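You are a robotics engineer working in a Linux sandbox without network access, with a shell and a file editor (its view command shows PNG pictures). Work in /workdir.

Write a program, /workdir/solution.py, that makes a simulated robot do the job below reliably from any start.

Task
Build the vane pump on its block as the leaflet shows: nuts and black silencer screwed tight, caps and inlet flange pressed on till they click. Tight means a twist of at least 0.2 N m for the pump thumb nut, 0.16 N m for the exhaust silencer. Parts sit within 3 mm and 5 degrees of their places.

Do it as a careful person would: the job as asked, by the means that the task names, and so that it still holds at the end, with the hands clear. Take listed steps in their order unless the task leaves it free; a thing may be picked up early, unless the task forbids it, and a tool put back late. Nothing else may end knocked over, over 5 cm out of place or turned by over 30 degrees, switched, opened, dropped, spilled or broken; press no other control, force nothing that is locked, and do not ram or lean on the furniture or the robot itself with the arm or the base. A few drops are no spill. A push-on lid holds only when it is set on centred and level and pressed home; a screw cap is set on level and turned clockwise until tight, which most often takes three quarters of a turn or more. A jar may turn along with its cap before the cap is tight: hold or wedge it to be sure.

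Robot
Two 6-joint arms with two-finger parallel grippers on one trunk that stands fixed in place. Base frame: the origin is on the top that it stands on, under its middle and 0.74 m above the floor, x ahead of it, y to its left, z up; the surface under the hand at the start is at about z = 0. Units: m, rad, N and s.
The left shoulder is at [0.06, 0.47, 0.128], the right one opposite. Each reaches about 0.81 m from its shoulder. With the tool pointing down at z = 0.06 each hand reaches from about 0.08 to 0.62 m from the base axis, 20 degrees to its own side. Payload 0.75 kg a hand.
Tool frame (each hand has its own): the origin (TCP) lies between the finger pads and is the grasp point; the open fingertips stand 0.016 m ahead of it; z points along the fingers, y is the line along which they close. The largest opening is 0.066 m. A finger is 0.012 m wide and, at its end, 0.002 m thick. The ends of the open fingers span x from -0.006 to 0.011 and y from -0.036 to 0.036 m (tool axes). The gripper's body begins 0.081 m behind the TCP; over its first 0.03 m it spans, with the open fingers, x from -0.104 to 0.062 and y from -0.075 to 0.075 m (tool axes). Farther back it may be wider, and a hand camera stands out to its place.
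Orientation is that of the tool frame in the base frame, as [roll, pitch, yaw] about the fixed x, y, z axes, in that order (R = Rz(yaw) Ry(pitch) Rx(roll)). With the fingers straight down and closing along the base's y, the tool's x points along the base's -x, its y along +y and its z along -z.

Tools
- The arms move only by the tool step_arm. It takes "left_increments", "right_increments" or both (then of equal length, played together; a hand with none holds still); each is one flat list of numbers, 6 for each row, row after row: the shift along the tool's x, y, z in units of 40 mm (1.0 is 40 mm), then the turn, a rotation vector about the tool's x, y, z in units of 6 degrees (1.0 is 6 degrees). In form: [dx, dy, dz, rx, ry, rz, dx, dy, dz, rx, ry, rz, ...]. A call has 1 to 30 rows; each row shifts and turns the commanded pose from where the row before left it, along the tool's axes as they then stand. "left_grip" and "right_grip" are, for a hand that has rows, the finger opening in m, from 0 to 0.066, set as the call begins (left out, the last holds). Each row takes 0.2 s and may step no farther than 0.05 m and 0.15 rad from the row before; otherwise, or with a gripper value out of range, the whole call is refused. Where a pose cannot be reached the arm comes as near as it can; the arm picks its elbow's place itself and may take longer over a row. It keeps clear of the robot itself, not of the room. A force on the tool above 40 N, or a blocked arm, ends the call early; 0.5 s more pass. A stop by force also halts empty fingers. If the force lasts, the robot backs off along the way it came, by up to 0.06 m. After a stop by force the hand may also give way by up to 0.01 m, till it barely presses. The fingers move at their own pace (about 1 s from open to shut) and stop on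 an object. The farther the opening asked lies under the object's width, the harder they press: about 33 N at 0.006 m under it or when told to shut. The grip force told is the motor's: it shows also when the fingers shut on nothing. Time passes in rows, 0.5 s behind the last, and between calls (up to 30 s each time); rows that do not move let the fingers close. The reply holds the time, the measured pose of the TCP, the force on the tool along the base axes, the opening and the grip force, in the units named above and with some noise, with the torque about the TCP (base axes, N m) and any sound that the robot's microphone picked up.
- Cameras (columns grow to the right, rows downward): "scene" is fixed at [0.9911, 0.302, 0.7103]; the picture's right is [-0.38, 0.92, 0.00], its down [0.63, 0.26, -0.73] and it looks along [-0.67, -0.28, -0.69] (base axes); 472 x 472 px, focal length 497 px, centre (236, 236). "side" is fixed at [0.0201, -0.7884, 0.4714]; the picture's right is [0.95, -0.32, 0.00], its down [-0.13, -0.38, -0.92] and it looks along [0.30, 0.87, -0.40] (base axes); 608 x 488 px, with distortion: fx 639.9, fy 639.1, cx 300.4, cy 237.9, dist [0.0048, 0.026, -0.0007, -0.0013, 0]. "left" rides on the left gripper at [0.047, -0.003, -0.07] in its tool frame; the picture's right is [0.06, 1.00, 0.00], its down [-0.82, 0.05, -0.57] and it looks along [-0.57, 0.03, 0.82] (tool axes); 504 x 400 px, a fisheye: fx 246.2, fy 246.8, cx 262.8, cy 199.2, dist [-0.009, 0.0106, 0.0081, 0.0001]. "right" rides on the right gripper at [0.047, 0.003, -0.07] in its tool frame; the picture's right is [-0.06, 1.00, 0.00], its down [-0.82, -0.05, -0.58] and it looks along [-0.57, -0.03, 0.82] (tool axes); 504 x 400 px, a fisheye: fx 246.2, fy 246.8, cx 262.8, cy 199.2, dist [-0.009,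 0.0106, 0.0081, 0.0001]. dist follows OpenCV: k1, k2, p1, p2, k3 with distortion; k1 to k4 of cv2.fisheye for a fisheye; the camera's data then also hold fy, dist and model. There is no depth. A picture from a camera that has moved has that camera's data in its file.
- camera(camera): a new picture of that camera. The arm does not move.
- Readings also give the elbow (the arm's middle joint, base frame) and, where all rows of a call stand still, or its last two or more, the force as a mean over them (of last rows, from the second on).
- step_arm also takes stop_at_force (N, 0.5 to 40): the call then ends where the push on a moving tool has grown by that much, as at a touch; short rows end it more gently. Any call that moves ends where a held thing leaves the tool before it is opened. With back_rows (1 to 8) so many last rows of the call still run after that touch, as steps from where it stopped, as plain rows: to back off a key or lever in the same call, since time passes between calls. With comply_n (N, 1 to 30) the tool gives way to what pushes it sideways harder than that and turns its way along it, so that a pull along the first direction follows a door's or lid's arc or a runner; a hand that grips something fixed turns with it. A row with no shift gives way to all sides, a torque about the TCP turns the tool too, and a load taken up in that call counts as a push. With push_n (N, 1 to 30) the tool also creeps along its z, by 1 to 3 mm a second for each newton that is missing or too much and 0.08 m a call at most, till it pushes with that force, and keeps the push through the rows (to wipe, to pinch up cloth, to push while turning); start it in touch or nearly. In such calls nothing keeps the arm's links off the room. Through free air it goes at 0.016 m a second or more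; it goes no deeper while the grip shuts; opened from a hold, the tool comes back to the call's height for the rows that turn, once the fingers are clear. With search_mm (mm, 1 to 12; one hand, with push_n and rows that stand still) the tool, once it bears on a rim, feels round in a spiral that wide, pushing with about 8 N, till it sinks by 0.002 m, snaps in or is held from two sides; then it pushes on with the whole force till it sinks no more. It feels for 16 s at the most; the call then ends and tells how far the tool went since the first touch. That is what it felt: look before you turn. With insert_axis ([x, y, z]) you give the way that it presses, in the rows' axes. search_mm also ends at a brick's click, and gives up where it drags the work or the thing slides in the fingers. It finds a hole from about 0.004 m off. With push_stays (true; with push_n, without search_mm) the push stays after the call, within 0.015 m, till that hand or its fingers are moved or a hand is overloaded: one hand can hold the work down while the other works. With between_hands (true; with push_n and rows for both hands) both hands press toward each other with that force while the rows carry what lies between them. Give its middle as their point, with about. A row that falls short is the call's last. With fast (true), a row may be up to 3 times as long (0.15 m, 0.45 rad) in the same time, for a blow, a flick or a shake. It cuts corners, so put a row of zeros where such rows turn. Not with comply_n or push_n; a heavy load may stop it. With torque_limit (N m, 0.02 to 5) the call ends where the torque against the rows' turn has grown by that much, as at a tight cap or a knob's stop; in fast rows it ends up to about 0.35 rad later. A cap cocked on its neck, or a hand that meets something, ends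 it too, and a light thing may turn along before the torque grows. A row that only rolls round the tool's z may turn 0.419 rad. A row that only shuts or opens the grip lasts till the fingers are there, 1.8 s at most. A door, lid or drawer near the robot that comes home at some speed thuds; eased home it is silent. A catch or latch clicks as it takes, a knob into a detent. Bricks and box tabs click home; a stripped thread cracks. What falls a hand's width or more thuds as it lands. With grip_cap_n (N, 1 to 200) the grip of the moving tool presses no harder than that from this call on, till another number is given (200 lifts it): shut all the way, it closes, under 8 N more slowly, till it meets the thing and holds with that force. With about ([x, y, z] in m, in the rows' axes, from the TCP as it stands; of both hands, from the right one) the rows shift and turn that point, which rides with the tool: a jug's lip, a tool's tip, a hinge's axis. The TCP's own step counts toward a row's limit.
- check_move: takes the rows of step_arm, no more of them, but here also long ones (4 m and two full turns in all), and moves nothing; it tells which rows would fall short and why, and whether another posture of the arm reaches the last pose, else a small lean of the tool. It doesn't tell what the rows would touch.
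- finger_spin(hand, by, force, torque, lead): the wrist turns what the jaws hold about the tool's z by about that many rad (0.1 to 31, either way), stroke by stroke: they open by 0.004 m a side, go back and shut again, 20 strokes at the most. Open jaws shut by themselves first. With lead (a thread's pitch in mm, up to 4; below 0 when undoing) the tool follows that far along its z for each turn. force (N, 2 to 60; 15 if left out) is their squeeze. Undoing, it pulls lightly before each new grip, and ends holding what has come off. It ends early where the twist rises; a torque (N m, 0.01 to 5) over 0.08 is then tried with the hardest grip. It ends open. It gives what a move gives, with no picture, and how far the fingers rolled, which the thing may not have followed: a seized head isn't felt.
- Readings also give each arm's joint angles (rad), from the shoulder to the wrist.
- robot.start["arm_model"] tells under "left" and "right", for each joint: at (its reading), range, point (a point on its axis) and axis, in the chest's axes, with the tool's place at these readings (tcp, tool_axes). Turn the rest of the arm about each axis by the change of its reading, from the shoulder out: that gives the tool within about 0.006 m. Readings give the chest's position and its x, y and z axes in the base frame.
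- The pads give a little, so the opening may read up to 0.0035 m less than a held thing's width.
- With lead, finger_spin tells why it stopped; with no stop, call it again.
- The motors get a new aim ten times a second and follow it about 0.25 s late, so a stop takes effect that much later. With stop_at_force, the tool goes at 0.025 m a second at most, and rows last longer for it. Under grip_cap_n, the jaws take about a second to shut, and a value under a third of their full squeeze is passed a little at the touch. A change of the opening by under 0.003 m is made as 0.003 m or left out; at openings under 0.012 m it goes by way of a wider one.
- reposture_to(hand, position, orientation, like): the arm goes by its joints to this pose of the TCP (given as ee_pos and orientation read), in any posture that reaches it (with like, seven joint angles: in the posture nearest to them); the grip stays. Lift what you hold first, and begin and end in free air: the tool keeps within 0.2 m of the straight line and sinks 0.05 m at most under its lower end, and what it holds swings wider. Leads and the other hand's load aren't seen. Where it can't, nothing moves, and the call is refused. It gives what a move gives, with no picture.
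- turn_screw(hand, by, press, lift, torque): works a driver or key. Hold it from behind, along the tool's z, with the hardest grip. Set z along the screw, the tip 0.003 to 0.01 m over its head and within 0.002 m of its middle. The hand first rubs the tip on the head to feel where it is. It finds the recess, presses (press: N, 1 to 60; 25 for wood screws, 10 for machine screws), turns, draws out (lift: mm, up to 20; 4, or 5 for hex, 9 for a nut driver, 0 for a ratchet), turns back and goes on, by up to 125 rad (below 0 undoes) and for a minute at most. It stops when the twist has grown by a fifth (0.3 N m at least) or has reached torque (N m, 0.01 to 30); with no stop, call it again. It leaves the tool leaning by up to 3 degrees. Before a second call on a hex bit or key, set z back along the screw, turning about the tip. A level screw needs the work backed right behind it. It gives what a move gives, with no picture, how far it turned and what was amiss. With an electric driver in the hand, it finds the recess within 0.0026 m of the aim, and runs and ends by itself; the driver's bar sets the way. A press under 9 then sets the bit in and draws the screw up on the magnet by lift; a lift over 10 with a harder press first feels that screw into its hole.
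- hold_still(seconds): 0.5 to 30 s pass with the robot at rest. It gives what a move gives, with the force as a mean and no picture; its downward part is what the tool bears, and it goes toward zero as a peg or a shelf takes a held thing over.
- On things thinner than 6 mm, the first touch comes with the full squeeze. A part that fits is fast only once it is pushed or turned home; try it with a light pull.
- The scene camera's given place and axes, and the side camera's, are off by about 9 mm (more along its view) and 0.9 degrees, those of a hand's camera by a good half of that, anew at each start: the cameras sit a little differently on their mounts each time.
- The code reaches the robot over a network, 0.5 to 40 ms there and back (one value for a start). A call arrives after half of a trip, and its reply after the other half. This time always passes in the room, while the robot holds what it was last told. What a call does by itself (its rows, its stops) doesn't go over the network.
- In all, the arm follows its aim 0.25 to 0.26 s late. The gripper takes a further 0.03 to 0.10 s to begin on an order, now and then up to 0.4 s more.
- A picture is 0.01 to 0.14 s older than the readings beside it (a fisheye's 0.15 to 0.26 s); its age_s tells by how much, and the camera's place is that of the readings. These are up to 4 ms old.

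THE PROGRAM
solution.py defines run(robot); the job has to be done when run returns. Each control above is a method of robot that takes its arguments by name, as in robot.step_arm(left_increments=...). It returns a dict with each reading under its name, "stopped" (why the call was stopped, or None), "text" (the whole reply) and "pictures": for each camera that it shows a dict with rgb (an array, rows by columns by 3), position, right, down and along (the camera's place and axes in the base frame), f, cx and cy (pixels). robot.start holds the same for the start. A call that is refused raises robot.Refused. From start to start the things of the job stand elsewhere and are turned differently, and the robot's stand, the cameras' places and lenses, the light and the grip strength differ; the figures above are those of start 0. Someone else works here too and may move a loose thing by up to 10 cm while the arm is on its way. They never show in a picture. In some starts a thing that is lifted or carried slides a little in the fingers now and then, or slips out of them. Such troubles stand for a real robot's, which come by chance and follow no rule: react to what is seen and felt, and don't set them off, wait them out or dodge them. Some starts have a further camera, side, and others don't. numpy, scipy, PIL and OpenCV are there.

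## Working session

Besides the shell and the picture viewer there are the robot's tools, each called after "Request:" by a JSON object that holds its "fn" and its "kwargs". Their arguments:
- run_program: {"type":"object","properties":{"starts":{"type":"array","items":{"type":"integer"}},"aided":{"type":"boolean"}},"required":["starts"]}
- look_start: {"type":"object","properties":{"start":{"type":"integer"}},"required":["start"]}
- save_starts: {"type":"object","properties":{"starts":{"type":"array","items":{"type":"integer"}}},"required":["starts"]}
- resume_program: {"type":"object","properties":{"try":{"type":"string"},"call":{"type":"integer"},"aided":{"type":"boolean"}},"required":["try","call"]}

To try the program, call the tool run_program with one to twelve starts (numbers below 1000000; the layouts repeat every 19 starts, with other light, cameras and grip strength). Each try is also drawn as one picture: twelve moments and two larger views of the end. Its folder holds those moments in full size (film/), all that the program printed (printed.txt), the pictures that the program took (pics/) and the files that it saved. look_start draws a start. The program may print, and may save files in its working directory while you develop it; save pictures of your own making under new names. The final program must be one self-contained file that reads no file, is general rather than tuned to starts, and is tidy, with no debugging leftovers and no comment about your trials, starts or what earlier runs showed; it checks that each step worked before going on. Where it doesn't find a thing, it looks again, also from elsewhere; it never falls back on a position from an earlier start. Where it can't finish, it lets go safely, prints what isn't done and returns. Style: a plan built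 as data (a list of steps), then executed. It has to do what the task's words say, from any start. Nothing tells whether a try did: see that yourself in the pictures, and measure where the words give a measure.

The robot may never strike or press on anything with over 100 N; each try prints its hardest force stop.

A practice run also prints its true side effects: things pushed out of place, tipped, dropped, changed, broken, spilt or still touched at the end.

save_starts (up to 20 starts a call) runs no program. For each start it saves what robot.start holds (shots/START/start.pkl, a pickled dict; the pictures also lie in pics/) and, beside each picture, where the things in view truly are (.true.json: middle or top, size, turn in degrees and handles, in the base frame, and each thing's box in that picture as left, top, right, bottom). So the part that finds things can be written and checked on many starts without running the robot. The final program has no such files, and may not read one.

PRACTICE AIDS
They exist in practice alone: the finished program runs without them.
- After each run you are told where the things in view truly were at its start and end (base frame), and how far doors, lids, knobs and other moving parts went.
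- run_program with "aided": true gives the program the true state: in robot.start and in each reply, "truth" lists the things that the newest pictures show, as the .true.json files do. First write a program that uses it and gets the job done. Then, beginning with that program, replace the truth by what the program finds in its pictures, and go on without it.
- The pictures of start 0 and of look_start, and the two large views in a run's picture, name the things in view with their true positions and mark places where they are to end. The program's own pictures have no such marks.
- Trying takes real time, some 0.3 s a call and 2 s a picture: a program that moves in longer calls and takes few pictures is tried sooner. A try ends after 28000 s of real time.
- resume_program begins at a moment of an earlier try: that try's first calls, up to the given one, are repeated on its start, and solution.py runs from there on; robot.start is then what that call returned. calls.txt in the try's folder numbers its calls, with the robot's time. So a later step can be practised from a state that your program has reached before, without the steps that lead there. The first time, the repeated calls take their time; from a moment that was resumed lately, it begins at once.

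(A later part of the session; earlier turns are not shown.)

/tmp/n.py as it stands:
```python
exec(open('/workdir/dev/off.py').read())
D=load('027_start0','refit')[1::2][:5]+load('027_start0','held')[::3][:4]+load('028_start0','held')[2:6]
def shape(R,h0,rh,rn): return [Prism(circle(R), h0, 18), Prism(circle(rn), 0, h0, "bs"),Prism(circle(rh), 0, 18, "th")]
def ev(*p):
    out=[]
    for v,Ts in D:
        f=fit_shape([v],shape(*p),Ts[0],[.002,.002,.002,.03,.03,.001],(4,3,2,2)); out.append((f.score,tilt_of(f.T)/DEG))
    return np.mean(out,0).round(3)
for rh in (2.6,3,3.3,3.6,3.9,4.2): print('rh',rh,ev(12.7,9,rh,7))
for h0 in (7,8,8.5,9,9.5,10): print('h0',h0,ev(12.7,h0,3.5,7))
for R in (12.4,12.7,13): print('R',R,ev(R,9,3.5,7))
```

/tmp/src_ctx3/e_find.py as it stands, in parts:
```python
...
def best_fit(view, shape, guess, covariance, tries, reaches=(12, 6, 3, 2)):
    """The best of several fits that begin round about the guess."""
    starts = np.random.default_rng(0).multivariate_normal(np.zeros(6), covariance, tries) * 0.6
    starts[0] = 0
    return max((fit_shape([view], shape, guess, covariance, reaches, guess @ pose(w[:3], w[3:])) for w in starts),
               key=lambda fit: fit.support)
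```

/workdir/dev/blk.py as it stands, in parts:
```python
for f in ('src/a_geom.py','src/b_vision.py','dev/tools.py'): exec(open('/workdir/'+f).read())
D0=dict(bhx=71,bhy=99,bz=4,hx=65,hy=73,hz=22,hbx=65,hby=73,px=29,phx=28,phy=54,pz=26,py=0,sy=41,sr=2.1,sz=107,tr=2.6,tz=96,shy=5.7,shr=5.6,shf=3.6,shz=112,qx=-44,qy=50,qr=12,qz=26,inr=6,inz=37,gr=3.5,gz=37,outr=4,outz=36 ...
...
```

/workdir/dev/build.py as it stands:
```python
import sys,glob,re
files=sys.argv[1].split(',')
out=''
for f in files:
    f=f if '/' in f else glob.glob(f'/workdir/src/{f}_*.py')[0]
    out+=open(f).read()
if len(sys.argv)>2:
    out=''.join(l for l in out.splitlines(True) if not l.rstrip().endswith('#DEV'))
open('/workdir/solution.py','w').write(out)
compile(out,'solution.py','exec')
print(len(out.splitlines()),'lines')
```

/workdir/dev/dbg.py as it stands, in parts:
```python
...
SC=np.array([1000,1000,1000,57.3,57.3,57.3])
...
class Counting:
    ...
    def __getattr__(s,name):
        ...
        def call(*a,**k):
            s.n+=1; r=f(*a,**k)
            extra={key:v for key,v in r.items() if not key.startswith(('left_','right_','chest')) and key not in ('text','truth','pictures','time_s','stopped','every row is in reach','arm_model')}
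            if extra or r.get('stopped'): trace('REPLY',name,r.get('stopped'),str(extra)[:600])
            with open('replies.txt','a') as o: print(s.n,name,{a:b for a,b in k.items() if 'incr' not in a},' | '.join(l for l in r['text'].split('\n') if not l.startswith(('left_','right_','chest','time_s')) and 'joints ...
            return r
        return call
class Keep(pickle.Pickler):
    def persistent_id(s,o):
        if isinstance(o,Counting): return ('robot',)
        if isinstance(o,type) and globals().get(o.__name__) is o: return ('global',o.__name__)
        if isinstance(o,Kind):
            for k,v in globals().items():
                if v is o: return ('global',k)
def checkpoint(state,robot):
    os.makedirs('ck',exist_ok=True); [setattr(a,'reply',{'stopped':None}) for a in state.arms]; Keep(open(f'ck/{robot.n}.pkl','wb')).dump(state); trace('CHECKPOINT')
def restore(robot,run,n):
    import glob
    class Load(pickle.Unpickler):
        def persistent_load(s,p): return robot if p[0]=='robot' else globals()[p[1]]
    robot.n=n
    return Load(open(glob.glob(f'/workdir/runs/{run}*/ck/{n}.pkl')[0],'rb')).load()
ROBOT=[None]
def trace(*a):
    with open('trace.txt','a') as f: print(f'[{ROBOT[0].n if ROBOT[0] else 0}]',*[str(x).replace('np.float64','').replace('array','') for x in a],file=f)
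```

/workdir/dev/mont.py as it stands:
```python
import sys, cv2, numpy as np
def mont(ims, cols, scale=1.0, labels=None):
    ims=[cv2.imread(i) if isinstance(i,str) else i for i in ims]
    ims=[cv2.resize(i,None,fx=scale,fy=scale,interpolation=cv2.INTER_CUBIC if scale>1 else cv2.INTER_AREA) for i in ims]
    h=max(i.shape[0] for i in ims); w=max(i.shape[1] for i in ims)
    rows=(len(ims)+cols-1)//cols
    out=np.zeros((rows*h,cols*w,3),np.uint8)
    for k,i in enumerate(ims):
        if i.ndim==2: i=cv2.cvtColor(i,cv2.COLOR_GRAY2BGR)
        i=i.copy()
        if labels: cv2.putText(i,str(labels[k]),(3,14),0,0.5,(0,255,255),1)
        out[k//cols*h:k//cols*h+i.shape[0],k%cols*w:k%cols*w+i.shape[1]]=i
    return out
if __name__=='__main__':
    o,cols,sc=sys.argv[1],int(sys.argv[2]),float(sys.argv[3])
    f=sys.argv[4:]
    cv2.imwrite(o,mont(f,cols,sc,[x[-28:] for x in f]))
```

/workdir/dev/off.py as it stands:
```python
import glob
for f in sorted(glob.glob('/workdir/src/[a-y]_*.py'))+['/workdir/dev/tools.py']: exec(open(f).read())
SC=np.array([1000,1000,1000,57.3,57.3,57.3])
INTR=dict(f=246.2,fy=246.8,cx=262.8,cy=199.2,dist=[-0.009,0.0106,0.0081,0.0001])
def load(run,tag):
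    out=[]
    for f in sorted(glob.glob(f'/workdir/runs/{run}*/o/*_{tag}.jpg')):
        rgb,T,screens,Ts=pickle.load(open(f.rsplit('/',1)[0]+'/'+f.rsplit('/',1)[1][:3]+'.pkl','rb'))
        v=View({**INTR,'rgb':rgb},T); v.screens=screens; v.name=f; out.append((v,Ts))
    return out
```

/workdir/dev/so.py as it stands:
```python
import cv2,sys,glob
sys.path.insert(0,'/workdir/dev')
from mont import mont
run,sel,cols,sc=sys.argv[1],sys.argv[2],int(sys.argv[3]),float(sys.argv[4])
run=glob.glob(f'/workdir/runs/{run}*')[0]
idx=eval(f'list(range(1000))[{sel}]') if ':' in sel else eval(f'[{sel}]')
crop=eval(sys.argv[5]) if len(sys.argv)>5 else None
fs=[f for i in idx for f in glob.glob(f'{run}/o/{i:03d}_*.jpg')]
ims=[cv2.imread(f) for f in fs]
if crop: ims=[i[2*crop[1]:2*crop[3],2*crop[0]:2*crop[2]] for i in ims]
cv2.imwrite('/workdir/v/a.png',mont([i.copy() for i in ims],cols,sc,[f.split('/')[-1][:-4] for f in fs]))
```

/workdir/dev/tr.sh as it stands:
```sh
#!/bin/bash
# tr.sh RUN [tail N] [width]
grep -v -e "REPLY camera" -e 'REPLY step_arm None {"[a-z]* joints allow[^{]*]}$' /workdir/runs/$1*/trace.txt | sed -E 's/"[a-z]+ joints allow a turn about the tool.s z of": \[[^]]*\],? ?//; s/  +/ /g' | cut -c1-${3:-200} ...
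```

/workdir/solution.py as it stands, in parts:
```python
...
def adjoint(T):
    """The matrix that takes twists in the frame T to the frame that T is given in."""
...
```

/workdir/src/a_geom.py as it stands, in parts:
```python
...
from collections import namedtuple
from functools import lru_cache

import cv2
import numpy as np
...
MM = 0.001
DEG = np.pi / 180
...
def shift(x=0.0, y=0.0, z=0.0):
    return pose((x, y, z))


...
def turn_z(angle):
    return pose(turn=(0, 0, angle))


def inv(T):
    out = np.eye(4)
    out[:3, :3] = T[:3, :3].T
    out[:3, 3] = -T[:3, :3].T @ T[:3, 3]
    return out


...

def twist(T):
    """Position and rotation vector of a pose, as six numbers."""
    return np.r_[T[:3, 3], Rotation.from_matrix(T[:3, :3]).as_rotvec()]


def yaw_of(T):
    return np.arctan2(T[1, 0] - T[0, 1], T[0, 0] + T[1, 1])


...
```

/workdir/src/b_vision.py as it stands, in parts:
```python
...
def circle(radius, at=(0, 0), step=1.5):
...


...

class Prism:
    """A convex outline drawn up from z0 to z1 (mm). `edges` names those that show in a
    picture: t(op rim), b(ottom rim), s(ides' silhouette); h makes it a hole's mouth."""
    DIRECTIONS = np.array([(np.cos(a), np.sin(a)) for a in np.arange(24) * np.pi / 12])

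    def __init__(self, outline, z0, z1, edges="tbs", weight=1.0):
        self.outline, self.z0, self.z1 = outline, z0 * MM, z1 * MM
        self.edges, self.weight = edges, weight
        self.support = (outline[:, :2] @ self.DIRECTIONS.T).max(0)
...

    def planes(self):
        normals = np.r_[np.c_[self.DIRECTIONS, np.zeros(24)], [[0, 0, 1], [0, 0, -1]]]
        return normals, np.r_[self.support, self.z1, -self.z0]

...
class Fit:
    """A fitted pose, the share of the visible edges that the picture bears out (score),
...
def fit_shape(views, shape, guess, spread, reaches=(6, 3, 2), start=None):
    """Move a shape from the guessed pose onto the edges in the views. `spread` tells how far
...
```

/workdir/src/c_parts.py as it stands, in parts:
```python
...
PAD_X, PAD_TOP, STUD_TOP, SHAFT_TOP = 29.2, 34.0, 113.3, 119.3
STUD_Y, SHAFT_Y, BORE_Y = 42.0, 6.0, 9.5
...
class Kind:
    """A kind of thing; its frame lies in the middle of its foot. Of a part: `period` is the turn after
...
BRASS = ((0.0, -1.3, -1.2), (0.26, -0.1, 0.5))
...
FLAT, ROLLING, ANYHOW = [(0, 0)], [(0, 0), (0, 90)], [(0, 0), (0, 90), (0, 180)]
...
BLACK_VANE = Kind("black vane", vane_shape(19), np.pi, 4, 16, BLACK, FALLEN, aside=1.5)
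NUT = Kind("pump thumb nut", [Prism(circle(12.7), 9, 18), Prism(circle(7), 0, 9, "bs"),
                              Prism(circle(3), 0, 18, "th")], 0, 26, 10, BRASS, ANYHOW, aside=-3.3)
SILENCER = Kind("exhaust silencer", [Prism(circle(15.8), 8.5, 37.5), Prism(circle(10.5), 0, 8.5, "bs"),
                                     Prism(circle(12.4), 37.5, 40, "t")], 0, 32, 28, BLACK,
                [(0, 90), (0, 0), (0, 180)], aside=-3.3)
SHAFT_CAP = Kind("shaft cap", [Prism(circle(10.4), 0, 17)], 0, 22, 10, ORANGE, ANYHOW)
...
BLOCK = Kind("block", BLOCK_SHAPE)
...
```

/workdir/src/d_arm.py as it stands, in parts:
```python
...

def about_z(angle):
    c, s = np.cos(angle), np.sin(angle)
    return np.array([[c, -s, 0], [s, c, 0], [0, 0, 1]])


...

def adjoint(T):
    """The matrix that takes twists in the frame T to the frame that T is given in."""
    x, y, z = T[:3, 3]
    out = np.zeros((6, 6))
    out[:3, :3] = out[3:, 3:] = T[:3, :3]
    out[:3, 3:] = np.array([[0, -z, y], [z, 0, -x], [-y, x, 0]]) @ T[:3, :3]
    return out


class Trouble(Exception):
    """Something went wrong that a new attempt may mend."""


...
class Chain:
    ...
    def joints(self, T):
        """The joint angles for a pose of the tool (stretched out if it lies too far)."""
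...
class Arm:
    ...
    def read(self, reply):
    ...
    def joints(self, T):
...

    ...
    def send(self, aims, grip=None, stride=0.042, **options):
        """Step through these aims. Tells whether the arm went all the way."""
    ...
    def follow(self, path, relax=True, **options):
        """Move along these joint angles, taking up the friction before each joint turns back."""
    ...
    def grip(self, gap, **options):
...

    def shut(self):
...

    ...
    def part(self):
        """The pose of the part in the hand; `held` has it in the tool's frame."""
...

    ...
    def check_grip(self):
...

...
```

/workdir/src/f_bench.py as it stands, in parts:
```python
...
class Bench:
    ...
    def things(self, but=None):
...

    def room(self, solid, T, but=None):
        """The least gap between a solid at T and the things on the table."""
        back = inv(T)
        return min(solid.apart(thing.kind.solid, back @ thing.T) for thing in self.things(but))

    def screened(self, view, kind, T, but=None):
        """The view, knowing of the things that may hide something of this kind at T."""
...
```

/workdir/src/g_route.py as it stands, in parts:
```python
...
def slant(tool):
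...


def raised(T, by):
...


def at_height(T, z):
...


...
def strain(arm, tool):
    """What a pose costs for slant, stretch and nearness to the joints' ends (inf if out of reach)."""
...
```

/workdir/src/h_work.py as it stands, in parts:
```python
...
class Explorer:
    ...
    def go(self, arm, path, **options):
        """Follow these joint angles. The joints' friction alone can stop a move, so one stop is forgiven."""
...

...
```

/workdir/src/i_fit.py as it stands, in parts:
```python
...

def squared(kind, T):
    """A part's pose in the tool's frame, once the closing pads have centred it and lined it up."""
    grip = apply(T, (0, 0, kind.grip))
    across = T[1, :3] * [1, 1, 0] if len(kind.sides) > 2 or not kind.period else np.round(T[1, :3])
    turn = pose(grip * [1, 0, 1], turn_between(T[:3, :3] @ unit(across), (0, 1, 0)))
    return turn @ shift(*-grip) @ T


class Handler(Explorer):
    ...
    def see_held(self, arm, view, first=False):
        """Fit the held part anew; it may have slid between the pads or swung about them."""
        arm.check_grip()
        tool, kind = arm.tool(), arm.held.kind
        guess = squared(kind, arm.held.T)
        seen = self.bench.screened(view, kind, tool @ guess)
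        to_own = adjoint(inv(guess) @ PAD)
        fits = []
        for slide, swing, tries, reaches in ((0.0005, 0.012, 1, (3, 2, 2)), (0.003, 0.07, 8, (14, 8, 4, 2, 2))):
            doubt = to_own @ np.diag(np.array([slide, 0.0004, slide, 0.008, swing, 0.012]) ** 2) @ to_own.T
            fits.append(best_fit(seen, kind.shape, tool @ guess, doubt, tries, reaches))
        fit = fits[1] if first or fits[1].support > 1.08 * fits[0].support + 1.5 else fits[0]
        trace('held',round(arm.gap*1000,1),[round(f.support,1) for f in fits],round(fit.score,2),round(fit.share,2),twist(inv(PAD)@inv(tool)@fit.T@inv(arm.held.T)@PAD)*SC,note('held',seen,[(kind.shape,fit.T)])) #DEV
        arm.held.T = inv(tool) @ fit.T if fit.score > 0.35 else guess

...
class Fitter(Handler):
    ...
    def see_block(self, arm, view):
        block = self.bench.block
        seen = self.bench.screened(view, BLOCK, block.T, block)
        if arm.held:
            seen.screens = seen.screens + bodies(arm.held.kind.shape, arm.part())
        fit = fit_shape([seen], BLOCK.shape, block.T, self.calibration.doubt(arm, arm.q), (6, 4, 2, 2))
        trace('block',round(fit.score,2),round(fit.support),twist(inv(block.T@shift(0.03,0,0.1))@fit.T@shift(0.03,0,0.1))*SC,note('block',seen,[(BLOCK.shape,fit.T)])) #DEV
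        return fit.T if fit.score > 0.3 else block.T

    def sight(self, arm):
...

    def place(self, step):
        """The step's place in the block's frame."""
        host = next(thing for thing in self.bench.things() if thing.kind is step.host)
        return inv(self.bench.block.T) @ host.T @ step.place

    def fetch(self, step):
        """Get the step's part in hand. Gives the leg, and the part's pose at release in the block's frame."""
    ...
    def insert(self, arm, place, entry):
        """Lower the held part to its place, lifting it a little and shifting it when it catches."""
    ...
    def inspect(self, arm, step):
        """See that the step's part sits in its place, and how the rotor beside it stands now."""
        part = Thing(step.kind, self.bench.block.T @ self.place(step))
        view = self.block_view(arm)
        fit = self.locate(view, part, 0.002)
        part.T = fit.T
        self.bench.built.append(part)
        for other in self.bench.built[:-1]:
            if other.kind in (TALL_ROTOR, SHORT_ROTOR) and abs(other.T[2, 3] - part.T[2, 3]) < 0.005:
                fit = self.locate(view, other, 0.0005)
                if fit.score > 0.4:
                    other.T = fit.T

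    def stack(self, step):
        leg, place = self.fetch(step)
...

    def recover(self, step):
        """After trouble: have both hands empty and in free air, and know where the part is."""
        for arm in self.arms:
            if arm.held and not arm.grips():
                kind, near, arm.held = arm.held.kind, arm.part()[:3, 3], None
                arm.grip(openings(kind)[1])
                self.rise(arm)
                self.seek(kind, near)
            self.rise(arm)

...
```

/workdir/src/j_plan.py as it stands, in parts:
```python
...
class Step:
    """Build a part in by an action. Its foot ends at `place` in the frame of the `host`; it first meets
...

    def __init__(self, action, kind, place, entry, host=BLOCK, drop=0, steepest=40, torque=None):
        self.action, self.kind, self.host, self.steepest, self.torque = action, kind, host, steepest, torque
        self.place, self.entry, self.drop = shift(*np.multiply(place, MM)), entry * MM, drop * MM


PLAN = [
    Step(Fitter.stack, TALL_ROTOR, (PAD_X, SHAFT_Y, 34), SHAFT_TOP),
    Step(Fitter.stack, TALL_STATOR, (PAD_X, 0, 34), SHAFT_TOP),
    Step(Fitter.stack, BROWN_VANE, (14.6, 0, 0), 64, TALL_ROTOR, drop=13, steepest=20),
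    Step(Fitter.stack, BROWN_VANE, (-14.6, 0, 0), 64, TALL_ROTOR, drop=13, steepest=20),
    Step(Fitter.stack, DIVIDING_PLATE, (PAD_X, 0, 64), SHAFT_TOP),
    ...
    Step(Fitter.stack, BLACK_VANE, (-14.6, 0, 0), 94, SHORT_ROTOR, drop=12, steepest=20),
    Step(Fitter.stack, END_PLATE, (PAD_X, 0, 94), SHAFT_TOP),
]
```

```bash
cd /workdir && cat >> /tmp/n.py <<'E'
print('---')
for p in [(R,h0,rh,rn) for R in (12.4,12.55,12.7) for h0 in (8,8.4) for rh in (4.0,4.3) for rn in (7,)]: print(p,ev(*p))
E
sed -i '/^for rh\|^for h0\|^for R in/d' /tmp/n.py; python3 /tmp/n.py; ls shots | head -3; ls shots/100*; python3 - <<'E'
import json,glob
f=glob.glob('/workdir/shots/100*/**/*scene*.true.json',recursive=True)+glob.glob('/workdir/pics/*scene*.true.json')
d=json.load(open(f[0])); d=d if isinstance(d,list) else list(d.values())[0]
for t in d: print({k:v for k,v in t.items() if k!='box'})
E
```

```text
---
(12.4, 8, 4.0, 7) [0.85  0.557]
(12.4, 8, 4.3, 7) [0.796 0.608]
(12.4, 8.4, 4.0, 7) [0.843 0.56 ]
(12.4, 8.4, 4.3, 7) [0.789 0.614]
(12.55, 8, 4.0, 7) [0.855 0.611]
(12.55, 8, 4.3, 7) [0.811 0.658]
(12.55, 8.4, 4.0, 7) [0.853 0.641]
(12.55, 8.4, 4.3, 7) [0.807 0.713]
(12.7, 8, 4.0, 7) [0.849 0.666]
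(12.7, 8, 4.3, 7) [0.813 0.727]
(12.7, 8.4, 4.0, 7) [0.849 0.753]
(12.7, 8.4, 4.3, 7) [0.815 0.83 ]
0
1
10ls: cannot access 'shots/100*': No such file or directory
Traceback (most recent call last):
  File "<stdin>", line 3, in <module>
IndexError: list index out of range
```

```bash
cd /workdir && mv src/j_plan.py src/k_plan.py && python3 - <<'E'
def sub(f,a,b,n=1):
    s=open(f).read(); assert s.count(a)>=1,(f,a); open(f,'w').write(s.replace(a,b))
f='src/c_parts.py'
sub(f,"""[Prism(circle(12.7), 9, 18), Prism(circle(7), 0, 9, "bs"),
                              Prism(circle(3), 0, 18, "th")], 0, 26, 10, BRASS, ANYHOW, aside=-3.3)""","""[Prism(circle(12.5), 8.2, 18), Prism(circle(7), 0, 8.2, "bs"),
                              Prism(circle(4), 0, 18, "th")], 0, 25.5, 11, BRASS, ANYHOW)""")
sub(f,"[(0, 90), (0, 0), (0, 180)], aside=-3.3)","[(0, 90), (0, 0), (0, 180)])")
f='src/b_vision.py' if 'class Prism' in open('src/b_vision.py').read() else 'src/a_geom.py'
sub(f,'''    def planes(self):
        normals = np.r_[np.c_[self.DIRECTIONS''','''    def placed(self, T):
        """This prism, standing upright on another, at T."""
        R = about_z(yaw_of(T))[:2, :2]
        outline = np.c_[self.outline[:, :2] @ R.T + T[:2, 3], self.outline[:, 2:] @ R.T]
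        return Prism(outline, (self.z0 + T[2, 3]) / MM, (self.z1 + T[2, 3]) / MM, self.edges.replace("b", ""))

    def planes(self):
        normals = np.r_[np.c_[self.DIRECTIONS''')
s=open('src/d_arm.py').read()
a=s.index('def about_z'); b=s.index('def adjoint'); c=s.index('class Trouble')
mats=s[a:c]; open('src/d_arm.py','w').write(s[:a]+s[c:])
s=open('src/a_geom.py').read()
s=s.replace('def inv(T):',mats[:mats.index('def adjoint')]+'def inv(T):').replace('def twist(T):',mats[mats.index('def adjoint'):]+'def twist(T):')
open('src/a_geom.py','w').write(s)
f='src/f_bench.py'
sub(f,'''    def room(self, solid''','''    def build_in(self, part):
        """Plates and stators become part of the block's shape, which then has more edges to go by."""
        if part.kind.period > np.pi:
            T = inv(self.block.T) @ part.T
            self.block.kind = Kind("block", self.block.kind.shape + [prism.placed(T) for prism in part.kind.shape])
        else:
            self.built.append(part)

    def room(self, solid''')
f='src/i_fit.py'
sub(f,'''        seen = self.bench.screened(view, BLOCK, block.T, block)''','''        seen = self.bench.screened(view, block.kind, block.T, block)''')
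sub(f,'fit_shape([seen], BLOCK.shape, block.T','fit_shape([seen], block.kind.shape, block.T')
sub(f,"[(BLOCK.shape,fit.T)]","[(block.kind.shape,fit.T)]")
sub(f,'''        host = next(thing for thing in self.bench.things() if thing.kind is step.host)
''','''        host = next((thing for thing in self.bench.built if thing.kind is step.host), self.bench.block)
''')
sub(f,'''        part.T = fit.T
        self.bench.built.append(part)
        for other in self.bench.built[:-1]:''','''        part.T = at_height(fit.T, part.T[2, 3])
        for other in self.bench.built:''')
sub(f,'''                    other.T = fit.T
''','''                    other.T = fit.T
        self.bench.build_in(part)
''')
sub(f,'''        fits = []
        for slide, swing, tries, reaches in ((0.0005, 0.012, 1, (3, 2, 2)), (0.003, 0.07, 8, (14, 8, 4, 2, 2))):
            doubt = to_own @ np.diag(np.array([slide, 0.0004, slide, 0.008, swing, 0.012]) ** 2) @ to_own.T
            fits.append(best_fit(seen, kind.shape, tool @ guess, doubt, tries, reaches))
        fit = fits[1] if first or fits[1].support > 1.08 * fits[0].support + 1.5 else fits[0]
        trace('held',round(arm.gap*1000,1),[round(f.support,1) for f in fits],''','''        fit = Fit(tool @ guess, support=-np.inf)
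        for slide, swing, tries, reaches in IN_HAND[first:]:
            doubt = to_own @ np.diag(np.array([slide, 0.0004, slide, 0.008, swing, 0.012]) ** 2) @ to_own.T
            further = best_fit(seen, kind.shape, tool @ guess, doubt, tries, reaches)
            if further.support > 1.08 * fit.support + 1.0:
                fit = further
        trace('held',round(arm.gap*1000,1),round(fit.support,1),''')
sub(f,'''

def squared''','''IN_HAND = [(0.0005, 0.008, 1, (3, 2, 2)), (0.003, 0.008, 4, (14, 8, 4, 2, 2)), (0.003, 0.08, 8, (14, 8, 4, 2, 2))]


def squared''')
s=open(f).read(); a=s.index('    def recover'); tail=s[a:]; open(f,'w').write(s[:a].rstrip()+'\n')
open('src/j_fasten.py','w').write('''

def swung(T, axis, angle):
    """A pose turned about the upright through a point."""
    return shift(*axis[:2]) @ turn_z(angle) @ shift(*-axis[:2]) @ T


class Builder(Fitter):
    """Screws and presses parts on, and carries out the steps of the plan."""

    def arc(self, arm, tool, axis, gap):
        """The yaws, counter-clockwise end first, through which the hand can turn about the axis."""
        def possible(angle):
            T = swung(tool, axis, angle)
            return (strain(arm, T) < 2 and arm.joints(T)[2] > min(arm.joints(tool)[2] - 0.1, 0.8)
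                    and self.router.room(arm, T, gap) > 0.002)

        steps = np.arange(1, 8 if slant(tool) > 3 * DEG else 25) * 7.5 * DEG
        left, right = (list(takewhile(possible, sign * steps)) for sign in (1, -1))
        return np.array(left[::-1] + [0.0] + right)[-25:]

    def screw(self, step):
        """Set the part on its thread and turn it, stroke by stroke, till it is tight."""
        leg, place = self.fetch(step)
        arm, kind, gap = leg.arm, step.kind, step.kind.width + 0.011
        axis = (self.bench.block.T @ place)[:3, 3]
        arc = self.arc(arm, self.bench.block.T @ place @ inv(arm.held.T), axis, gap)
        trace('arc',arc[[0,-1]]/DEG) #DEV
        block = self.insert(arm, at_height(swung(place, place[:3, 3], arc[0]), step.entry), step.entry)
        axis, tool = (block @ place)[:3, 3], block @ place @ inv(arm.held.T)
        rise = step.entry - place[2, 3]
        self.state=(arm,axis,tool,arc,place,block); checkpoint(self,self.robot) #DEV
        for stroke in range(60):
            turned = arm.follow([arm.joints(swung(raised(tool, rise - 0.004), axis, a)) for a in arc[1:]],
                                relax=False, torque_limit=step.torque)
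            r=arm.reply; trace('turned',turned,round(yaw_of(arm.tool()@inv(tool))/DEG,1),'lag',(arm.aim-arm.q)*1000,'tz',round(np.array(r[arm.side+'_torque'])@arm.tool()[:3,2],3),'F',arm.force,'gap',arm.gap,'off',(arm.part()[:3,3]-axis)*1000) #DEV
            arm.check_grip()
            if stroke%4==0 or not turned: b=self.sight(arm); trace('   seen',twist(inv(place)@inv(b)@arm.part())*SC) #DEV
            if not turned:
                break
            rise = max(rise - step.pitch * (arc[0] - arc[-1]) / (2 * np.pi), 0)
            arm.relax()
            arm.grip(gap)
            held, arm.held = arm.held, None
            self.go(arm, [arm.joints(swung(raised(tool, rise), axis, a)) for a in arc[::-1][1:]])
            arm.shut()
            arm.held = held

'''+tail)
sub('src/a_geom.py','from functools import lru_cache\n','from functools import lru_cache\nfrom itertools import takewhile\n')
f='src/k_plan.py'
sub(f,'Fitter.','Builder.')
sub(f,'host=BLOCK, drop=0, steepest=40, torque=None','host=None, drop=0, steepest=40, torque=None, pitch=0')
sub(f,"""entry * MM, drop * MM
""","""entry * MM, drop * MM
        self.pitch = pitch * MM
""")
sub(f,"""(PAD_X, 0, 94), SHAFT_TOP),
""","""(PAD_X, 0, 94), SHAFT_TOP),
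    Step(Builder.screw, NUT, (PAD_X, -STUD_Y, 106), STUD_TOP, steepest=16, torque=0.35, pitch=1.0),
    Step(Builder.screw, NUT, (PAD_X, STUD_Y, 106), STUD_TOP, steepest=16, torque=0.35, pitch=1.0),
""")
sub('dev/dbg.py','class Keep','''def upgrade(F):
    F.__class__=Builder
    old,F.bench.built=F.bench.built,[]
    for p in old: F.bench.build_in(p)
    return F
class Keep''')
E
cat > dev/y2.py <<'E'

def run(robot):
    robot=ROBOT[0]=Counting(robot); F=upgrade(restore(robot,'024_start0',395))
    s=PLAN[10]; s.action(F,s); arm,axis,tool,arc,place,block=F.state; checkpoint(F,robot)
    for k in range(30):
        arm.send([arm.aim+np.r_[0,0,0,0,0,-0.012*arm.chain.sign]]*2); r=arm.reply
        trace('more',(arm.aim-arm.q)*1000,round(arm.q[5],4),round(np.array(r[arm.side+'_torque'])@arm.tool()[:3,2],3))
E
sed -i "s/'every row is in reach','arm_model')/'every row is in reach','arm_model','stops so far')/" dev/dbg.py
python3 dev/build.py a,b,c,d,e,f,g,h,i,j,k,dev/dbg.py,dev/y2.py
```

```text
1789 lines
```

```bash
cd /workdir && sed -i 's/-0.012\*arm.chain.sign/0.012*arm.chain.sign/' dev/y2.py && python3 dev/build.py a,b,c,d,e,f,g,h,i,j,k,dev/dbg.py,dev/y2.py
```

```text
1789 lines
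```

Request:
{"fn": "resume_program", "kwargs": {"try": "024_start0", "call": 395, "aided": true}}

```text
start 0: the program ran to its end; ended at 1689 s after 344 calls; force stops 1, the hardest at 40 N; side effects: vane nut is still touched; picture: runs/030_start0/film.png
truly, at the start (base frame, m): tall rotor middle [0.231, 0.293, 0.015], turned -158.0 degrees; tall stator middle [0.141, 0.097, 0.015], turned -82.0 degrees; dividing plate middle [0.441, 0.218, 0.005], turned 93.0 degrees; short rotor middle [0.236, -0.108, 0.01], turned -94.0 degrees; short stator middle [0.48, -0.156, 0.01], turned -164.0 degrees; end plate middle [0.288, -0.252, 0.006], turned 28.0 degrees; brown vane middle [0.24, 0.104, 0.019], turned -90.0 degrees; brown vane middle [0.24, 0.068, 0.019], turned -90.0 degrees; black vane middle [0.24, 0.032, 0.014], turned -90.0 degrees; black vane middle [0.24, -0.004, 0.014], turned -90.0 degrees; pump thumb nut middle [0.388, -0.211, 0.009], turned -166.0 degrees; pump thumb nut middle [0.321, -0.16, 0.009], turned -79.0 degrees; shaft cap middle [0.41, -0.283, 0.009], turned -96.0 degrees; inlet flange middle [0.264, 0.212, 0.015], turned 2.0 degrees; ballast cap middle [0.643, 0.255, 0.009], turned 42.0 degrees; exhaust silencer middle [0.521, -0.073, 0.016], turned 153.0 degrees
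truly, at the end (base frame, m): tall stator middle [0.39, 0.05, 0.049], turned -90.0 degrees; dividing plate middle [0.39, 0.05, 0.069], turned -90.0 degrees; short stator middle [0.391, 0.05, 0.084], turned -90.0 degrees; end plate middle [0.39, 0.05, 0.1], turned -90.0 degrees; pump thumb nut middle [0.388, -0.211, 0.009], turned -166.0 degrees; pump thumb nut middle [0.39, 0.008, 0.115], turned 5.0 degrees; shaft cap middle [0.41, -0.283, 0.009], turned -96.0 degrees; inlet flange middle [0.264, 0.212, 0.015], turned 2.0 degrees; ballast cap middle [0.643, 0.255, 0.009], turned 42.0 degrees; exhaust silencer middle [0.521, -0.073, 0.016], turned 153.0 degrees; pump leaflet middle [0.682, 0.012, 0.133], turned -90.0 degrees
```

```bash
cd /workdir; dev/tr.sh 030 200 170 | grep -v -e "^....*settle" -e refit -e "] held" -e "] block" -e more| tail -50; grep more runs/030*/trace.txt | sed -E 's/.* ([-0-9.]+) *\] (.*)/\1 \2;/' | tr -d '\n'
```

```text
[525] seen [ -1.07 0.48 1.67 0.03 0.67 -51.47]
[530] turned True -52.8 lag [ 1.51 6.01 -32.46 0.48 15.14 -0.59] tz -0.054 F [ -8.6 -15.9 -0.5] gap 0.0244 off [-0.08 -0.67 2.2 ]
[535] turned True -52.8 lag [ 1.5 11.6 -37.43 0.68 20.81 -2.39] tz -0.014 F [-10.9 -20.9 0.5] gap 0.0244 off [ 0.22 -0.45 4.21]
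[540] turned True -52.6 lag [ 1.46 7.91 -34.73 -0.71 18.22 0.92] tz -0.078 F [-10.5 -20.4 -0.6] gap 0.0249 off [ 0.06 -0.53 3.01]
[545] turned True -52.9 lag [ -0.07 3.43 -29.69 1.16 12.4 -4.74] tz 0.032 F [-12.8 -22.2 -0.3] gap 0.0248 off [-0.39 -0.52 1.68]
[546] seen [ -1.52 0.57 1.55 -0.19 0.49 -51.57]
[551] turned True -52.6 lag [ 0.15 7.6 -35.81 0.65 17.95 -1.34] tz -0.038 F [-12.3 -23.7 -0.4] gap 0.0243 off [-0.2 -0.5 2.52]
[556] turned True -52.6 lag [ 2.43 6.36 -23.05 -3.5 4.6 3.04] tz -0.064 F [-12. -20.8 1.9] gap 0.0244 off [-0.21 -0.74 5.17]
[561] turned True -52.7 lag [ 0.46 8.88 -32.35 4.52 15.51 -3.38] tz -0.102 F [-11.4 -19.9 0.2] gap 0.0248 off [ 0.35 -0.45 3.91]
[566] turned True -52.5 lag [ 1.16 5. -28.87 1.29 13.71 2.12] tz -0.086 F [-10.3 -21.4 -0.4] gap 0.0248 off [ 0.38 -0.29 2.74]
[567] seen [ -1.69 0.56 1.15 -0.06 0.56 -51.34]
[572] turned True -52.5 lag [ 0.63 9.39 -42.48 1.48 21.16 1.17] tz -0.078 F [-12.4 -22.7 -0.2] gap 0.0243 off [-1.15 -0.93 0.73]
[577] turned True -51.7 lag [ 0.81 8.53 -40.4 2.99 26.47 14.53] tz -0.284 F [-11.1 -22.2 0. ] gap 0.0249 off [ 0.32 -0.27 1.22]
[582] turned True -52.0 lag [ 1.66 2.74 -32.41 1.27 19.03 12.07] tz -0.289 F [-10.7 -19.7 -1.6] gap 0.0249 off [ 0.4 -0.4 0.92]
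[587] turned True -51.8 lag [ 1.13 11.42 -43.01 7.36 32.01 13.34] tz -0.282 F [ -9.4 -18.2 0.5] gap 0.0249 off [1.58 0.02 3.28]
[588] seen [ -1.28 0.62 0.58 0.25 -0.11 -50.61]
[593] turned True -51.8 lag [ 1.57 6.15 -34.5 -0.86 20.26 16.65] tz -0.331 F [-11. -21.9 -0.4] gap 0.0249 off [-1.28 -1.09 -0.18]
[598] turned True -51.6 lag [ 1.91 5.76 -36.06 0.23 22.82 19.98] tz -0.354 F [ -7. -16.1 1.1] gap 0.0248 off [-0.81 -0.82 -0.6 ]
[603] turned True -51.8 lag [ 0.98 4.59 -38.84 2.03 22.12 14.8 ] tz -0.365 F [-10.3 -21.1 0.8] gap 0.0248 off [-1.25 -1.17 -1.51]
[608] turned True -51.8 lag [ -0.06 8.94 -41.45 4.48 26.16 12.2 ] tz -0.426 F [-10.1 -20.5 -0.6] gap 0.0248 off [-0.95 -1.1 -0.33]
[609] seen [ -1.26 0.51 0.32 -0.09 0.21 -50.47]
[614] turned True -51.7 lag [ -0.17 6.98 -38.72 4.16 24.83 15.19] tz -0.382 F [ -8.8 -20.4 -0.5] gap 0.0248 off [ 0.42 -0.32 0.23]
[619] turned True -51.6 lag [ -1.97 15.49 -49.02 7.96 32.56 13.9 ] tz -0.454 F [ -6.1 -16. -0.3] gap 0.0246 off [ 0.17 -0.45 1.71]
[624] turned True -51.6 lag [ 0.29 10.59 -41.64 1.39 27.11 16.67] tz -0.424 F [-10.3 -20.8 -0.5] gap 0.0246 off [ 0.29 -0.56 0.16]
[629] turned True -51.7 lag [ -1.95 -0.45 -30.08 6.68 15.74 13.61] tz -0.442 F [ -7.8 -15.9 -0.4] gap 0.0244 off [-0.07 -0.65 -2.31]
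[630] seen [ -1.18 0.18 0.48 -0.53 0.61 -51.52]
[635] turned True -51.7 lag [ -0.33 3.12 -30.44 6.68 24.94 11.83] tz -0.434 F [ -7. -17.9 0.4] gap 0.0243 off [1.84 0.31 3.35]
[640] turned True -51.8 lag [ -3. 8.96 -36.03 9.86 22.63 8.89] tz -0.392 F [ 8.5 11.2 14.2] gap 0.0244 off [ 0.53 -0.5 4.84]
[645] turned True -51.8 lag [ -4.84 9.54 -43.34 11.06 24.01 7.03] tz -0.376 F [-10.3 -21. -0.3] gap 0.0244 off [-0.75 -1.12 2.43]
[650] turned True -51.6 lag [ -4.88 17.21 -54.39 9.83 34.54 8.17] tz -0.392 F [ -9.1 -18. 1.1] gap 0.0244 off [-0.78 -1.11 3.76]
[651] seen [ -1.4 0.46 0.53 -0.12 0.23 -50.64]
[656] turned True -51.9 lag [ -2.8 7.17 -35.11 6.42 19.19 7.82] tz -0.375 F [ -9.9 -19.8 -0.3] gap 0.0244 off [ 0.94 -0.25 0.61]
[661] turned True -52.0 lag [ -2.88 8.84 -40.47 3.92 20.77 4.72] tz -0.336 F [-10.5 -19.5 0.5] gap 0.0244 off [ 0.15 -0.63 -0.27]
[666] turned True -52.0 lag [ -3.59 12.83 -42.63 7.77 24.99 4.5 ] tz -0.342 F [-10.2 -20.5 -0.6] gap 0.0244 off [ 0.8 -0.37 1.61]
[671] turned True -52.1 lag [ -2.54 5.21 -40.55 3.53 22.47 3.96] tz -0.213 F [ -8.5 -19.6 0.1] gap 0.0244 off [ 0.51 -0.57 -2.37]
[672] seen [ -1.54 0.54 0.45 -0.39 0.81 -51.15]
[677] turned True -52.2 lag [ -3.61 13.46 -47.44 5.1 28.2 1.09] tz -0.289 F [-10.8 -19.7 -0.5] gap 0.0244 off [-0.44 -0.67 4.11]
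[682] turned True -52.4 lag [ -5.11 13.62 -49.85 7.68 29.84 -3.84] tz -0.198 F [-11. -20.3 -1.2] gap 0.0244 off [-0.53 -0.68 3.39]
[687] turned True -52.2 lag [ -3.52 10.28 -43.69 2.17 23.38 2.33] tz -0.253 F [-11. -21.2 0.3] gap 0.0244 off [-0.42 -0.79 3.83]
[692] turned True -52.3 lag [ -4.09 8.83 -37.09 5.39 19.99 -1.43] tz -0.269 F [-1.3 -7.3 2.8] gap 0.0244 off [ 0.34 -0.46 5.5 ]
[693] seen [ -1.33 0.55 0.52 0.06 0.65 -51.55]
[698] turned True -52.5 lag [ -5.97 12.76 -42.87 10.35 24.05 -5.71] tz -0.193 F [ -9.9 -22.2 0.2] gap 0.0244 off [ 0.01 -0.53 1.67]
[703] turned True -52.5 lag [ -4.64 9.42 -41.66 3.02 20.89 -4.72] tz -0.182 F [-11. -21.5 0. ] gap 0.0244 off [-0.93 -0.63 -0.25]
[708] REPLY step_arm stopped in row 12 (right hand): the force on the tool passed its limit at 40 N (the readings are from after the stop); the commanded pose is now the 
[708] STOP stopped in row 12 (right hand): the force on the tool passed its limit [2.7 3.2 2.2] [ 0.98 0.66 0.93 -0.04 1.26 -0.08]
[708] turned False -19.2 lag [0. 0. 0. 0. 0. 0.] tz 0.22 F [2.7 3.2 2.2] gap 0.0241 off [3.5 3.48 3.93]
[709] seen [ -1.02 -0.76 1.03 -0.94 0.86 -19.18]
[709] CHECKPOINT
[726] REPLY step_arm stopped in row 2 (right hand): the held thing left the tool; the commanded pose is now the measured one {'stopped in row 2 (right hand)': 'the held t
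[726] STOP stopped in row 2 (right hand): the held thing left the tool; the comma [ 7.2 11. 4.7] [ 0.97 0.68 0.88 -0.05 1.26 0.1 ]
14.83 -0.0826 0.028;24.45 -0.0802 -0.098;30.23 -0.074 -0.11;33.36 -0.0651 -0.157;28.26 -0.048 -0.083;31.41 -0.0392 -0.134;32.96 -0.0287 -0.322;35.09 -0.0188 -0.246;33.95 -0.0057 -0.246;36.12 0.0041 -0.326;37.6 0.0147 -0.24;38.62 0.0256 -0.25;39.07 0.0372 -0.231;35.08 0.0532 -0.216;12.56 0.0877 0.133;27.58 0.0847 -0.167;0. 0.1033 -0.029;8.82 0.1064 -0.092;1.49 0.1258 -0.013;9.02 0.1303 -0.076;3.55 0.1477 -0.03;0.33 0.1629 -0.011;5.71 0.1696 -0.115;-1.67 0.1889 -0.054;6.13 0.1931 -0.073;4.03 0.2072 -0.074;5.99 0.2173 0.008;4. 0.2313 -0.048;6.37 0.2409 -0.071;2.34 0.2569 -0.074;
```

```bash
cd /workdir && dev/tr.sh 030 400 150 | grep -v -e "^....*settle" -e refit -e "] held" -e more| head -42; grep -n "mean" runs/030*/replies.txt | head -3 | cut -c1-400; sed -n 30,42p runs/030*/calls.txt; ls -l --time-style=full-iso runs/030*/o | awk '{print $7,$9}' | sed -n '2p;20p;60p;90p'
```

```text
[395] route pump thumb nut ['right 15/15 (0.1,0.7) [0.39 0.01]']
[408] arc [ 15. -52.5]
[411] block 0.73 153 [-0.28 -0.07 -0.8 -0.25 0. -0.03] 5
[414] block 0.73 149 [-0.16 0.6 0.51 -0.1 -0.05 0.01] 7
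[417] lower 108 [-0.39 -1.55 4.73] [13. 16.6 2.6]
[418] block 0.74 150 [-0.55 0.23 -0.89 -0.29 0.09 -0.01] 9
[418] INSERTED [-0.93 -0.99 -0.2 -0.03 0.05 0. ]
[418] CHECKPOINT
[419] turned True -52.5 lag [ 3.74 -3.39 -17.73 -2.55 1.14 6.08] tz -0.027 F [ -8.5 -15.9 -0.8] gap 0.0244 off [-0.31 -0.73 6.76]
[420] block 0.53 107 [ 1.98 -0.25 -0.78 -0.12 -0.07 -1.29] 11
[420] seen [ -1.66 0.65 6.71 0.01 0.54 -51.21]
[425] turned True -52.6 lag [ 3. -0.69 -19.62 2.1 3.77 2.84] tz -0.022 F [-11.7 -23.1 -0.5] gap 0.0244 off [ 0.37 -0.47 7.74]
[430] turned True -52.3 lag [ 4.09 1.63 -25.07 0.59 10.73 7.62] tz -0.068 F [-10.4 -19.4 -0.7] gap 0.0248 off [ 0.91 -0.33 6.57]
[435] turned True -52.1 lag [ 3.19 6.49 -24.72 -2.7 3.45 11.72] tz -0.076 F [-11.8 -21. 0.2] gap 0.0246 off [-0.4 -0.71 8.4 ]
[440] turned True -52.2 lag [ 3.01 12.44 -33.96 -0.42 12.65 9.6 ] tz -0.135 F [ -8.2 -15.4 1. ] gap 0.0243 off [ 0.22 -0.55 8.49]
[441] block 0.61 124 [ 1.04 -0.22 -0.07 -0.16 -0.2 -0.46] 13
[441] seen [ -1.07 0.41 5.28 0.38 0.25 -51.75]
[446] turned True -52.4 lag [ 3.09 15.34 -33.86 -3.3 7.48 8.67] tz -0.075 F [-13.9 -22.5 0.8] gap 0.0248 off [-0.59 -0.79 6.71]
[451] turned True -52.1 lag [ 0.91 21.96 -52.16 -0.36 20.8 8.15] tz -0.088 F [-10.1 -17.4 0.2] gap 0.0246 off [-1.47 -1.18 3.89]
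[456] turned True -52.3 lag [ 2.57 15.56 -41.94 -2.69 12. 8.09] tz -0.069 F [-14.8 -24.1 0.1] gap 0.0244 off [-1.08 -0.83 2.99]
[461] turned True -52.1 lag [ 4.63 21.73 -54.04 -4.24 27.1 12.96] tz -0.12 F [-10.7 -19.8 -0.5] gap 0.0248 off [ 0.19 -0.28 3.01]
[462] block 0.56 111 [ 1.74 0.04 -0.13 -0.03 -0.13 -1.2 ] 15
[462] seen [ -0.42 0.41 3.51 0.38 0.19 -50.89]
[467] turned True -52.3 lag [ 4.41 15.55 -48.61 -1.94 21.71 10.38] tz -0.091 F [-10.6 -19.2 0.2] gap 0.0249 off [ 1.3 -0.27 2.44]
[472] turned True -52.4 lag [ 3.16 19.13 -53.93 0.11 24.13 6.55] tz -0.105 F [-10.8 -19.8 -0.5] gap 0.0243 off [ 0.93 -0.45 2.93]
[477] turned True -52.7 lag [ 3.87 12.61 -35.91 -1.12 8.53 5.95] tz -0.135 F [-10.2 -18.4 1.9] gap 0.0244 off [ 1.36 -0.22 4.2 ]
[482] turned True -52.7 lag [ 5.31 19.36 -41.13 -1.89 18.92 5.42] tz -0.057 F [-11.6 -23.2 -0.1] gap 0.0248 off [2.41 0.42 5.84]
[483] block 0.62 122 [ 0.96 -0.12 -0.35 -0.26 -0.11 -0.27] 17
[483] seen [ -0.79 0.4 3.59 0.71 0.1 -52.47]
[488] turned True -52.4 lag [ 5.1 15.66 -48.34 -0.73 30.13 9.2 ] tz -0.075 F [ -9.9 -20.4 -0.9] gap 0.0248 off [ 1.06 -0.2 0.18]
[493] turned True -53.0 lag [ 4.32 1.43 -31.54 -2.73 10.17 0.97] tz -0.004 F [-11.5 -22.8 0.1] gap 0.0243 off [-0.46 -0.64 -2.83]
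[498] turned True -52.7 lag [ 3.67 11.77 -35.35 1.01 17.42 3.75] tz -0.098 F [-10.4 -20.7 -0.5] gap 0.0248 off [ 0.62 -0.34 1.16]
[503] turned True -52.9 lag [ 3.15 6.56 -30.75 0.36 12.42 1.55] tz -0.092 F [-10.7 -20.7 -0.4] gap 0.0249 off [ 0.31 -0.64 -0.35]
[504] block 0.51 99 [ 2.16 -0.24 -0.38 -0.09 -0.1 -1.39] 19
[504] seen [ -1.53 0.57 3.07 -0.05 0.38 -51.44]
[509] turned True -52.7 lag [ 2.82 7.59 -30.23 2.79 15.32 2.47] tz -0.036 F [-11.5 -23. -0.6] gap 0.0244 off [ 0.57 -0.51 3.3 ]
[514] turned True -52.5 lag [ 4.1 7.59 -32.02 -3.69 16.99 6.58] tz -0.083 F [-10.2 -20.5 0.5] gap 0.0244 off [ 0.35 -0.57 2.36]
[519] turned True -53.0 lag [ 2. 12.54 -29.69 3.45 17.34 -2.8 ] tz -0.038 F [-10.6 -21. 1. ] gap 0.0248 off [ 0.63 -0.27 5.11]
[524] turned True -52.6 lag [ 3.82 3.68 -26.32 -5.02 12.25 5.68] tz -0.077 F [-11.7 -20.6 -0.5] gap 0.0248 off [-0.36 -0.71 1.19]
[525] block 0.57 111 [ 1.69 -0.12 -0.31 -0.15 -0.08 -1.11] 21
[525] seen [ -1.07 0.48 1.67 0.03 0.67 -51.47]
[530] turned True -52.8 lag [ 1.51 6.01 -32.46 0.48 15.14 -0.59] tz -0.054 F [ -8.6 -15.9 -0.5] gap 0.0244 off [-0.08 -0.67 2.2 ]
30 63.6 s step_arm
31 63.6 s camera
32 66.9 s step_arm
33 66.9 s camera
34 71.2 s step_arm
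35 71.3 s camera
36 76.2 s step_arm
37 76.2 s camera
38 79.3 s step_arm
39 79.3 s camera
40 85.8 s step_arm
41 86.7 s step_arm
42 86.7 s camera
19:36:50.489941854 001.pkl
19:37:12.285062415 010.pkl
19:44:06.333214996 030.pkl
```

```bash
cd /workdir && python3 dev/so.py 030_start0 9,11 2 0.9 "(50,0,450,330)"
```

```text
(no output)
```

View /workdir/v/a.png

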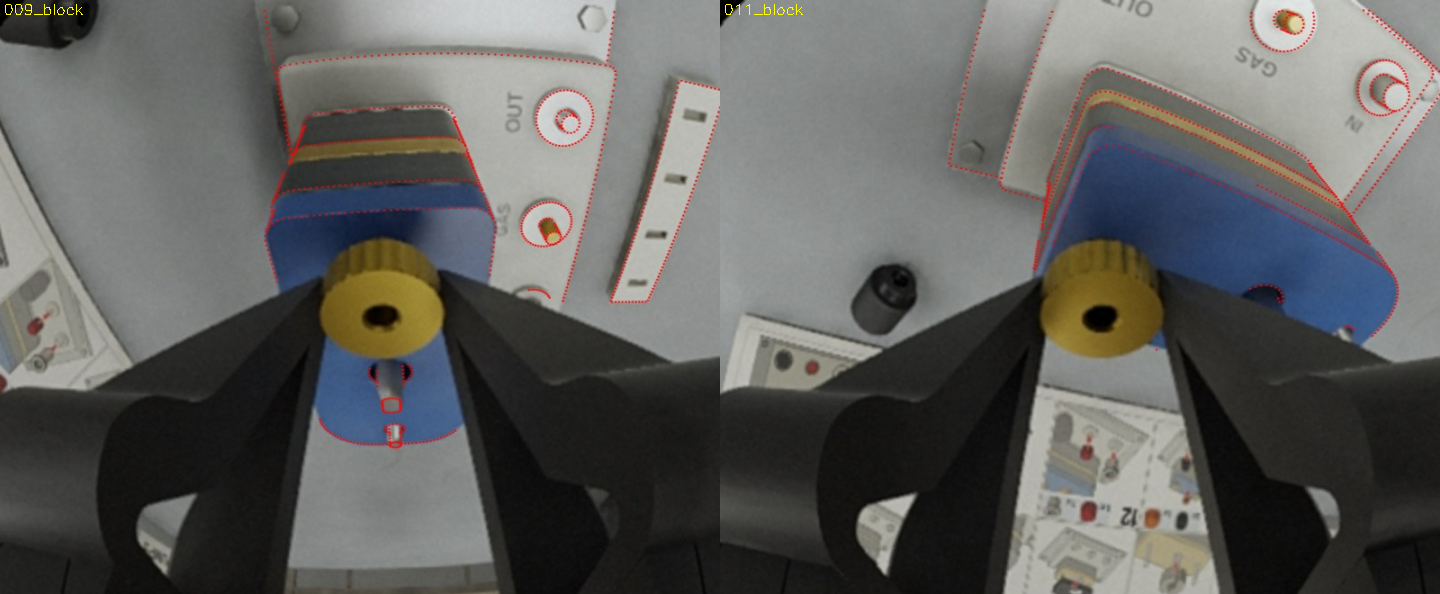

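```bash
cd /workdir && cat > /tmp/n.py <<'E'
exec(open('/workdir/solution.py').read())
exec(open('/workdir/dev/off.py').read().split('\n',2)[2]); import glob
class R: n=0
F=restore(R(),'030_start0',418); blk=F.bench.block; arm=F.state[0]
for v,Ts in load('030_start0','block')[2:9]:
    f0=fit_shape([v],blk.kind.shape,Ts[0],[1e-5]*6,(2,))
    to=adjoint(inv(blk.T)@v.T); C=to@np.diag(np.r_[[0.003]*3,[0.03]*3]**2)@to.T
    f=best_fit(v,blk.kind.shape,Ts[0],C,8,(8,4,2,2))
    tool=v.T@inv(arm.mount)
    print(v.name[-14:],round(f0.score,2),round(f.score,2),'hand error in tool frame',twist(inv(tool)@blk.T@inv(f.T)@tool)*SC,twist(inv(tool)@blk.T@inv(Ts[0])@tool)*SC)
E
python3 /tmp/n.py
```

```text
/009_block.jpg 0.74 0.74 hand error in tool frame [ 0.31 -0.5  -0.75  0.08 -0.36 -0.07] [ 0.23 -0.5  -0.76  0.08 -0.29 -0.04]
/011_block.jpg 0.53 0.61 hand error in tool frame [ 0.02 -0.02  0.02 -1.02  0.13 -1.8 ] [ 0.66  0.51 -0.9  -0.47  0.02 -1.21]
/013_block.jpg 0.61 0.62 hand error in tool frame [ 0.06  0.08  0.22 -0.55  0.34 -0.55] [ 0.48  0.32 -0.09 -0.34  0.13 -0.38]
/015_block.jpg 0.56 0.62 hand error in tool frame [ 0.29 -0.08  0.05 -0.7   0.22 -1.51] [ 0.71  0.23 -0.31 -0.41  0.11 -1.13]
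/017_block.jpg 0.62 0.62 hand error in tool frame [ 0.35  0.04 -0.1  -0.51  0.14 -0.29] [ 0.59  0.22 -0.34 -0.34  0.01 -0.18]
/019_block.jpg 0.51 0.61 hand error in tool frame [ 0.05  0.21  0.16 -0.97  0.3  -1.91] [ 0.84  0.58 -0.56 -0.5   0.05 -1.31]
/021_block.jpg 0.57 0.62 hand error in tool frame [ 0.16  0.05  0.1  -0.8   0.22 -1.4 ] [ 0.69  0.36 -0.4  -0.46  0.01 -1.02]
```

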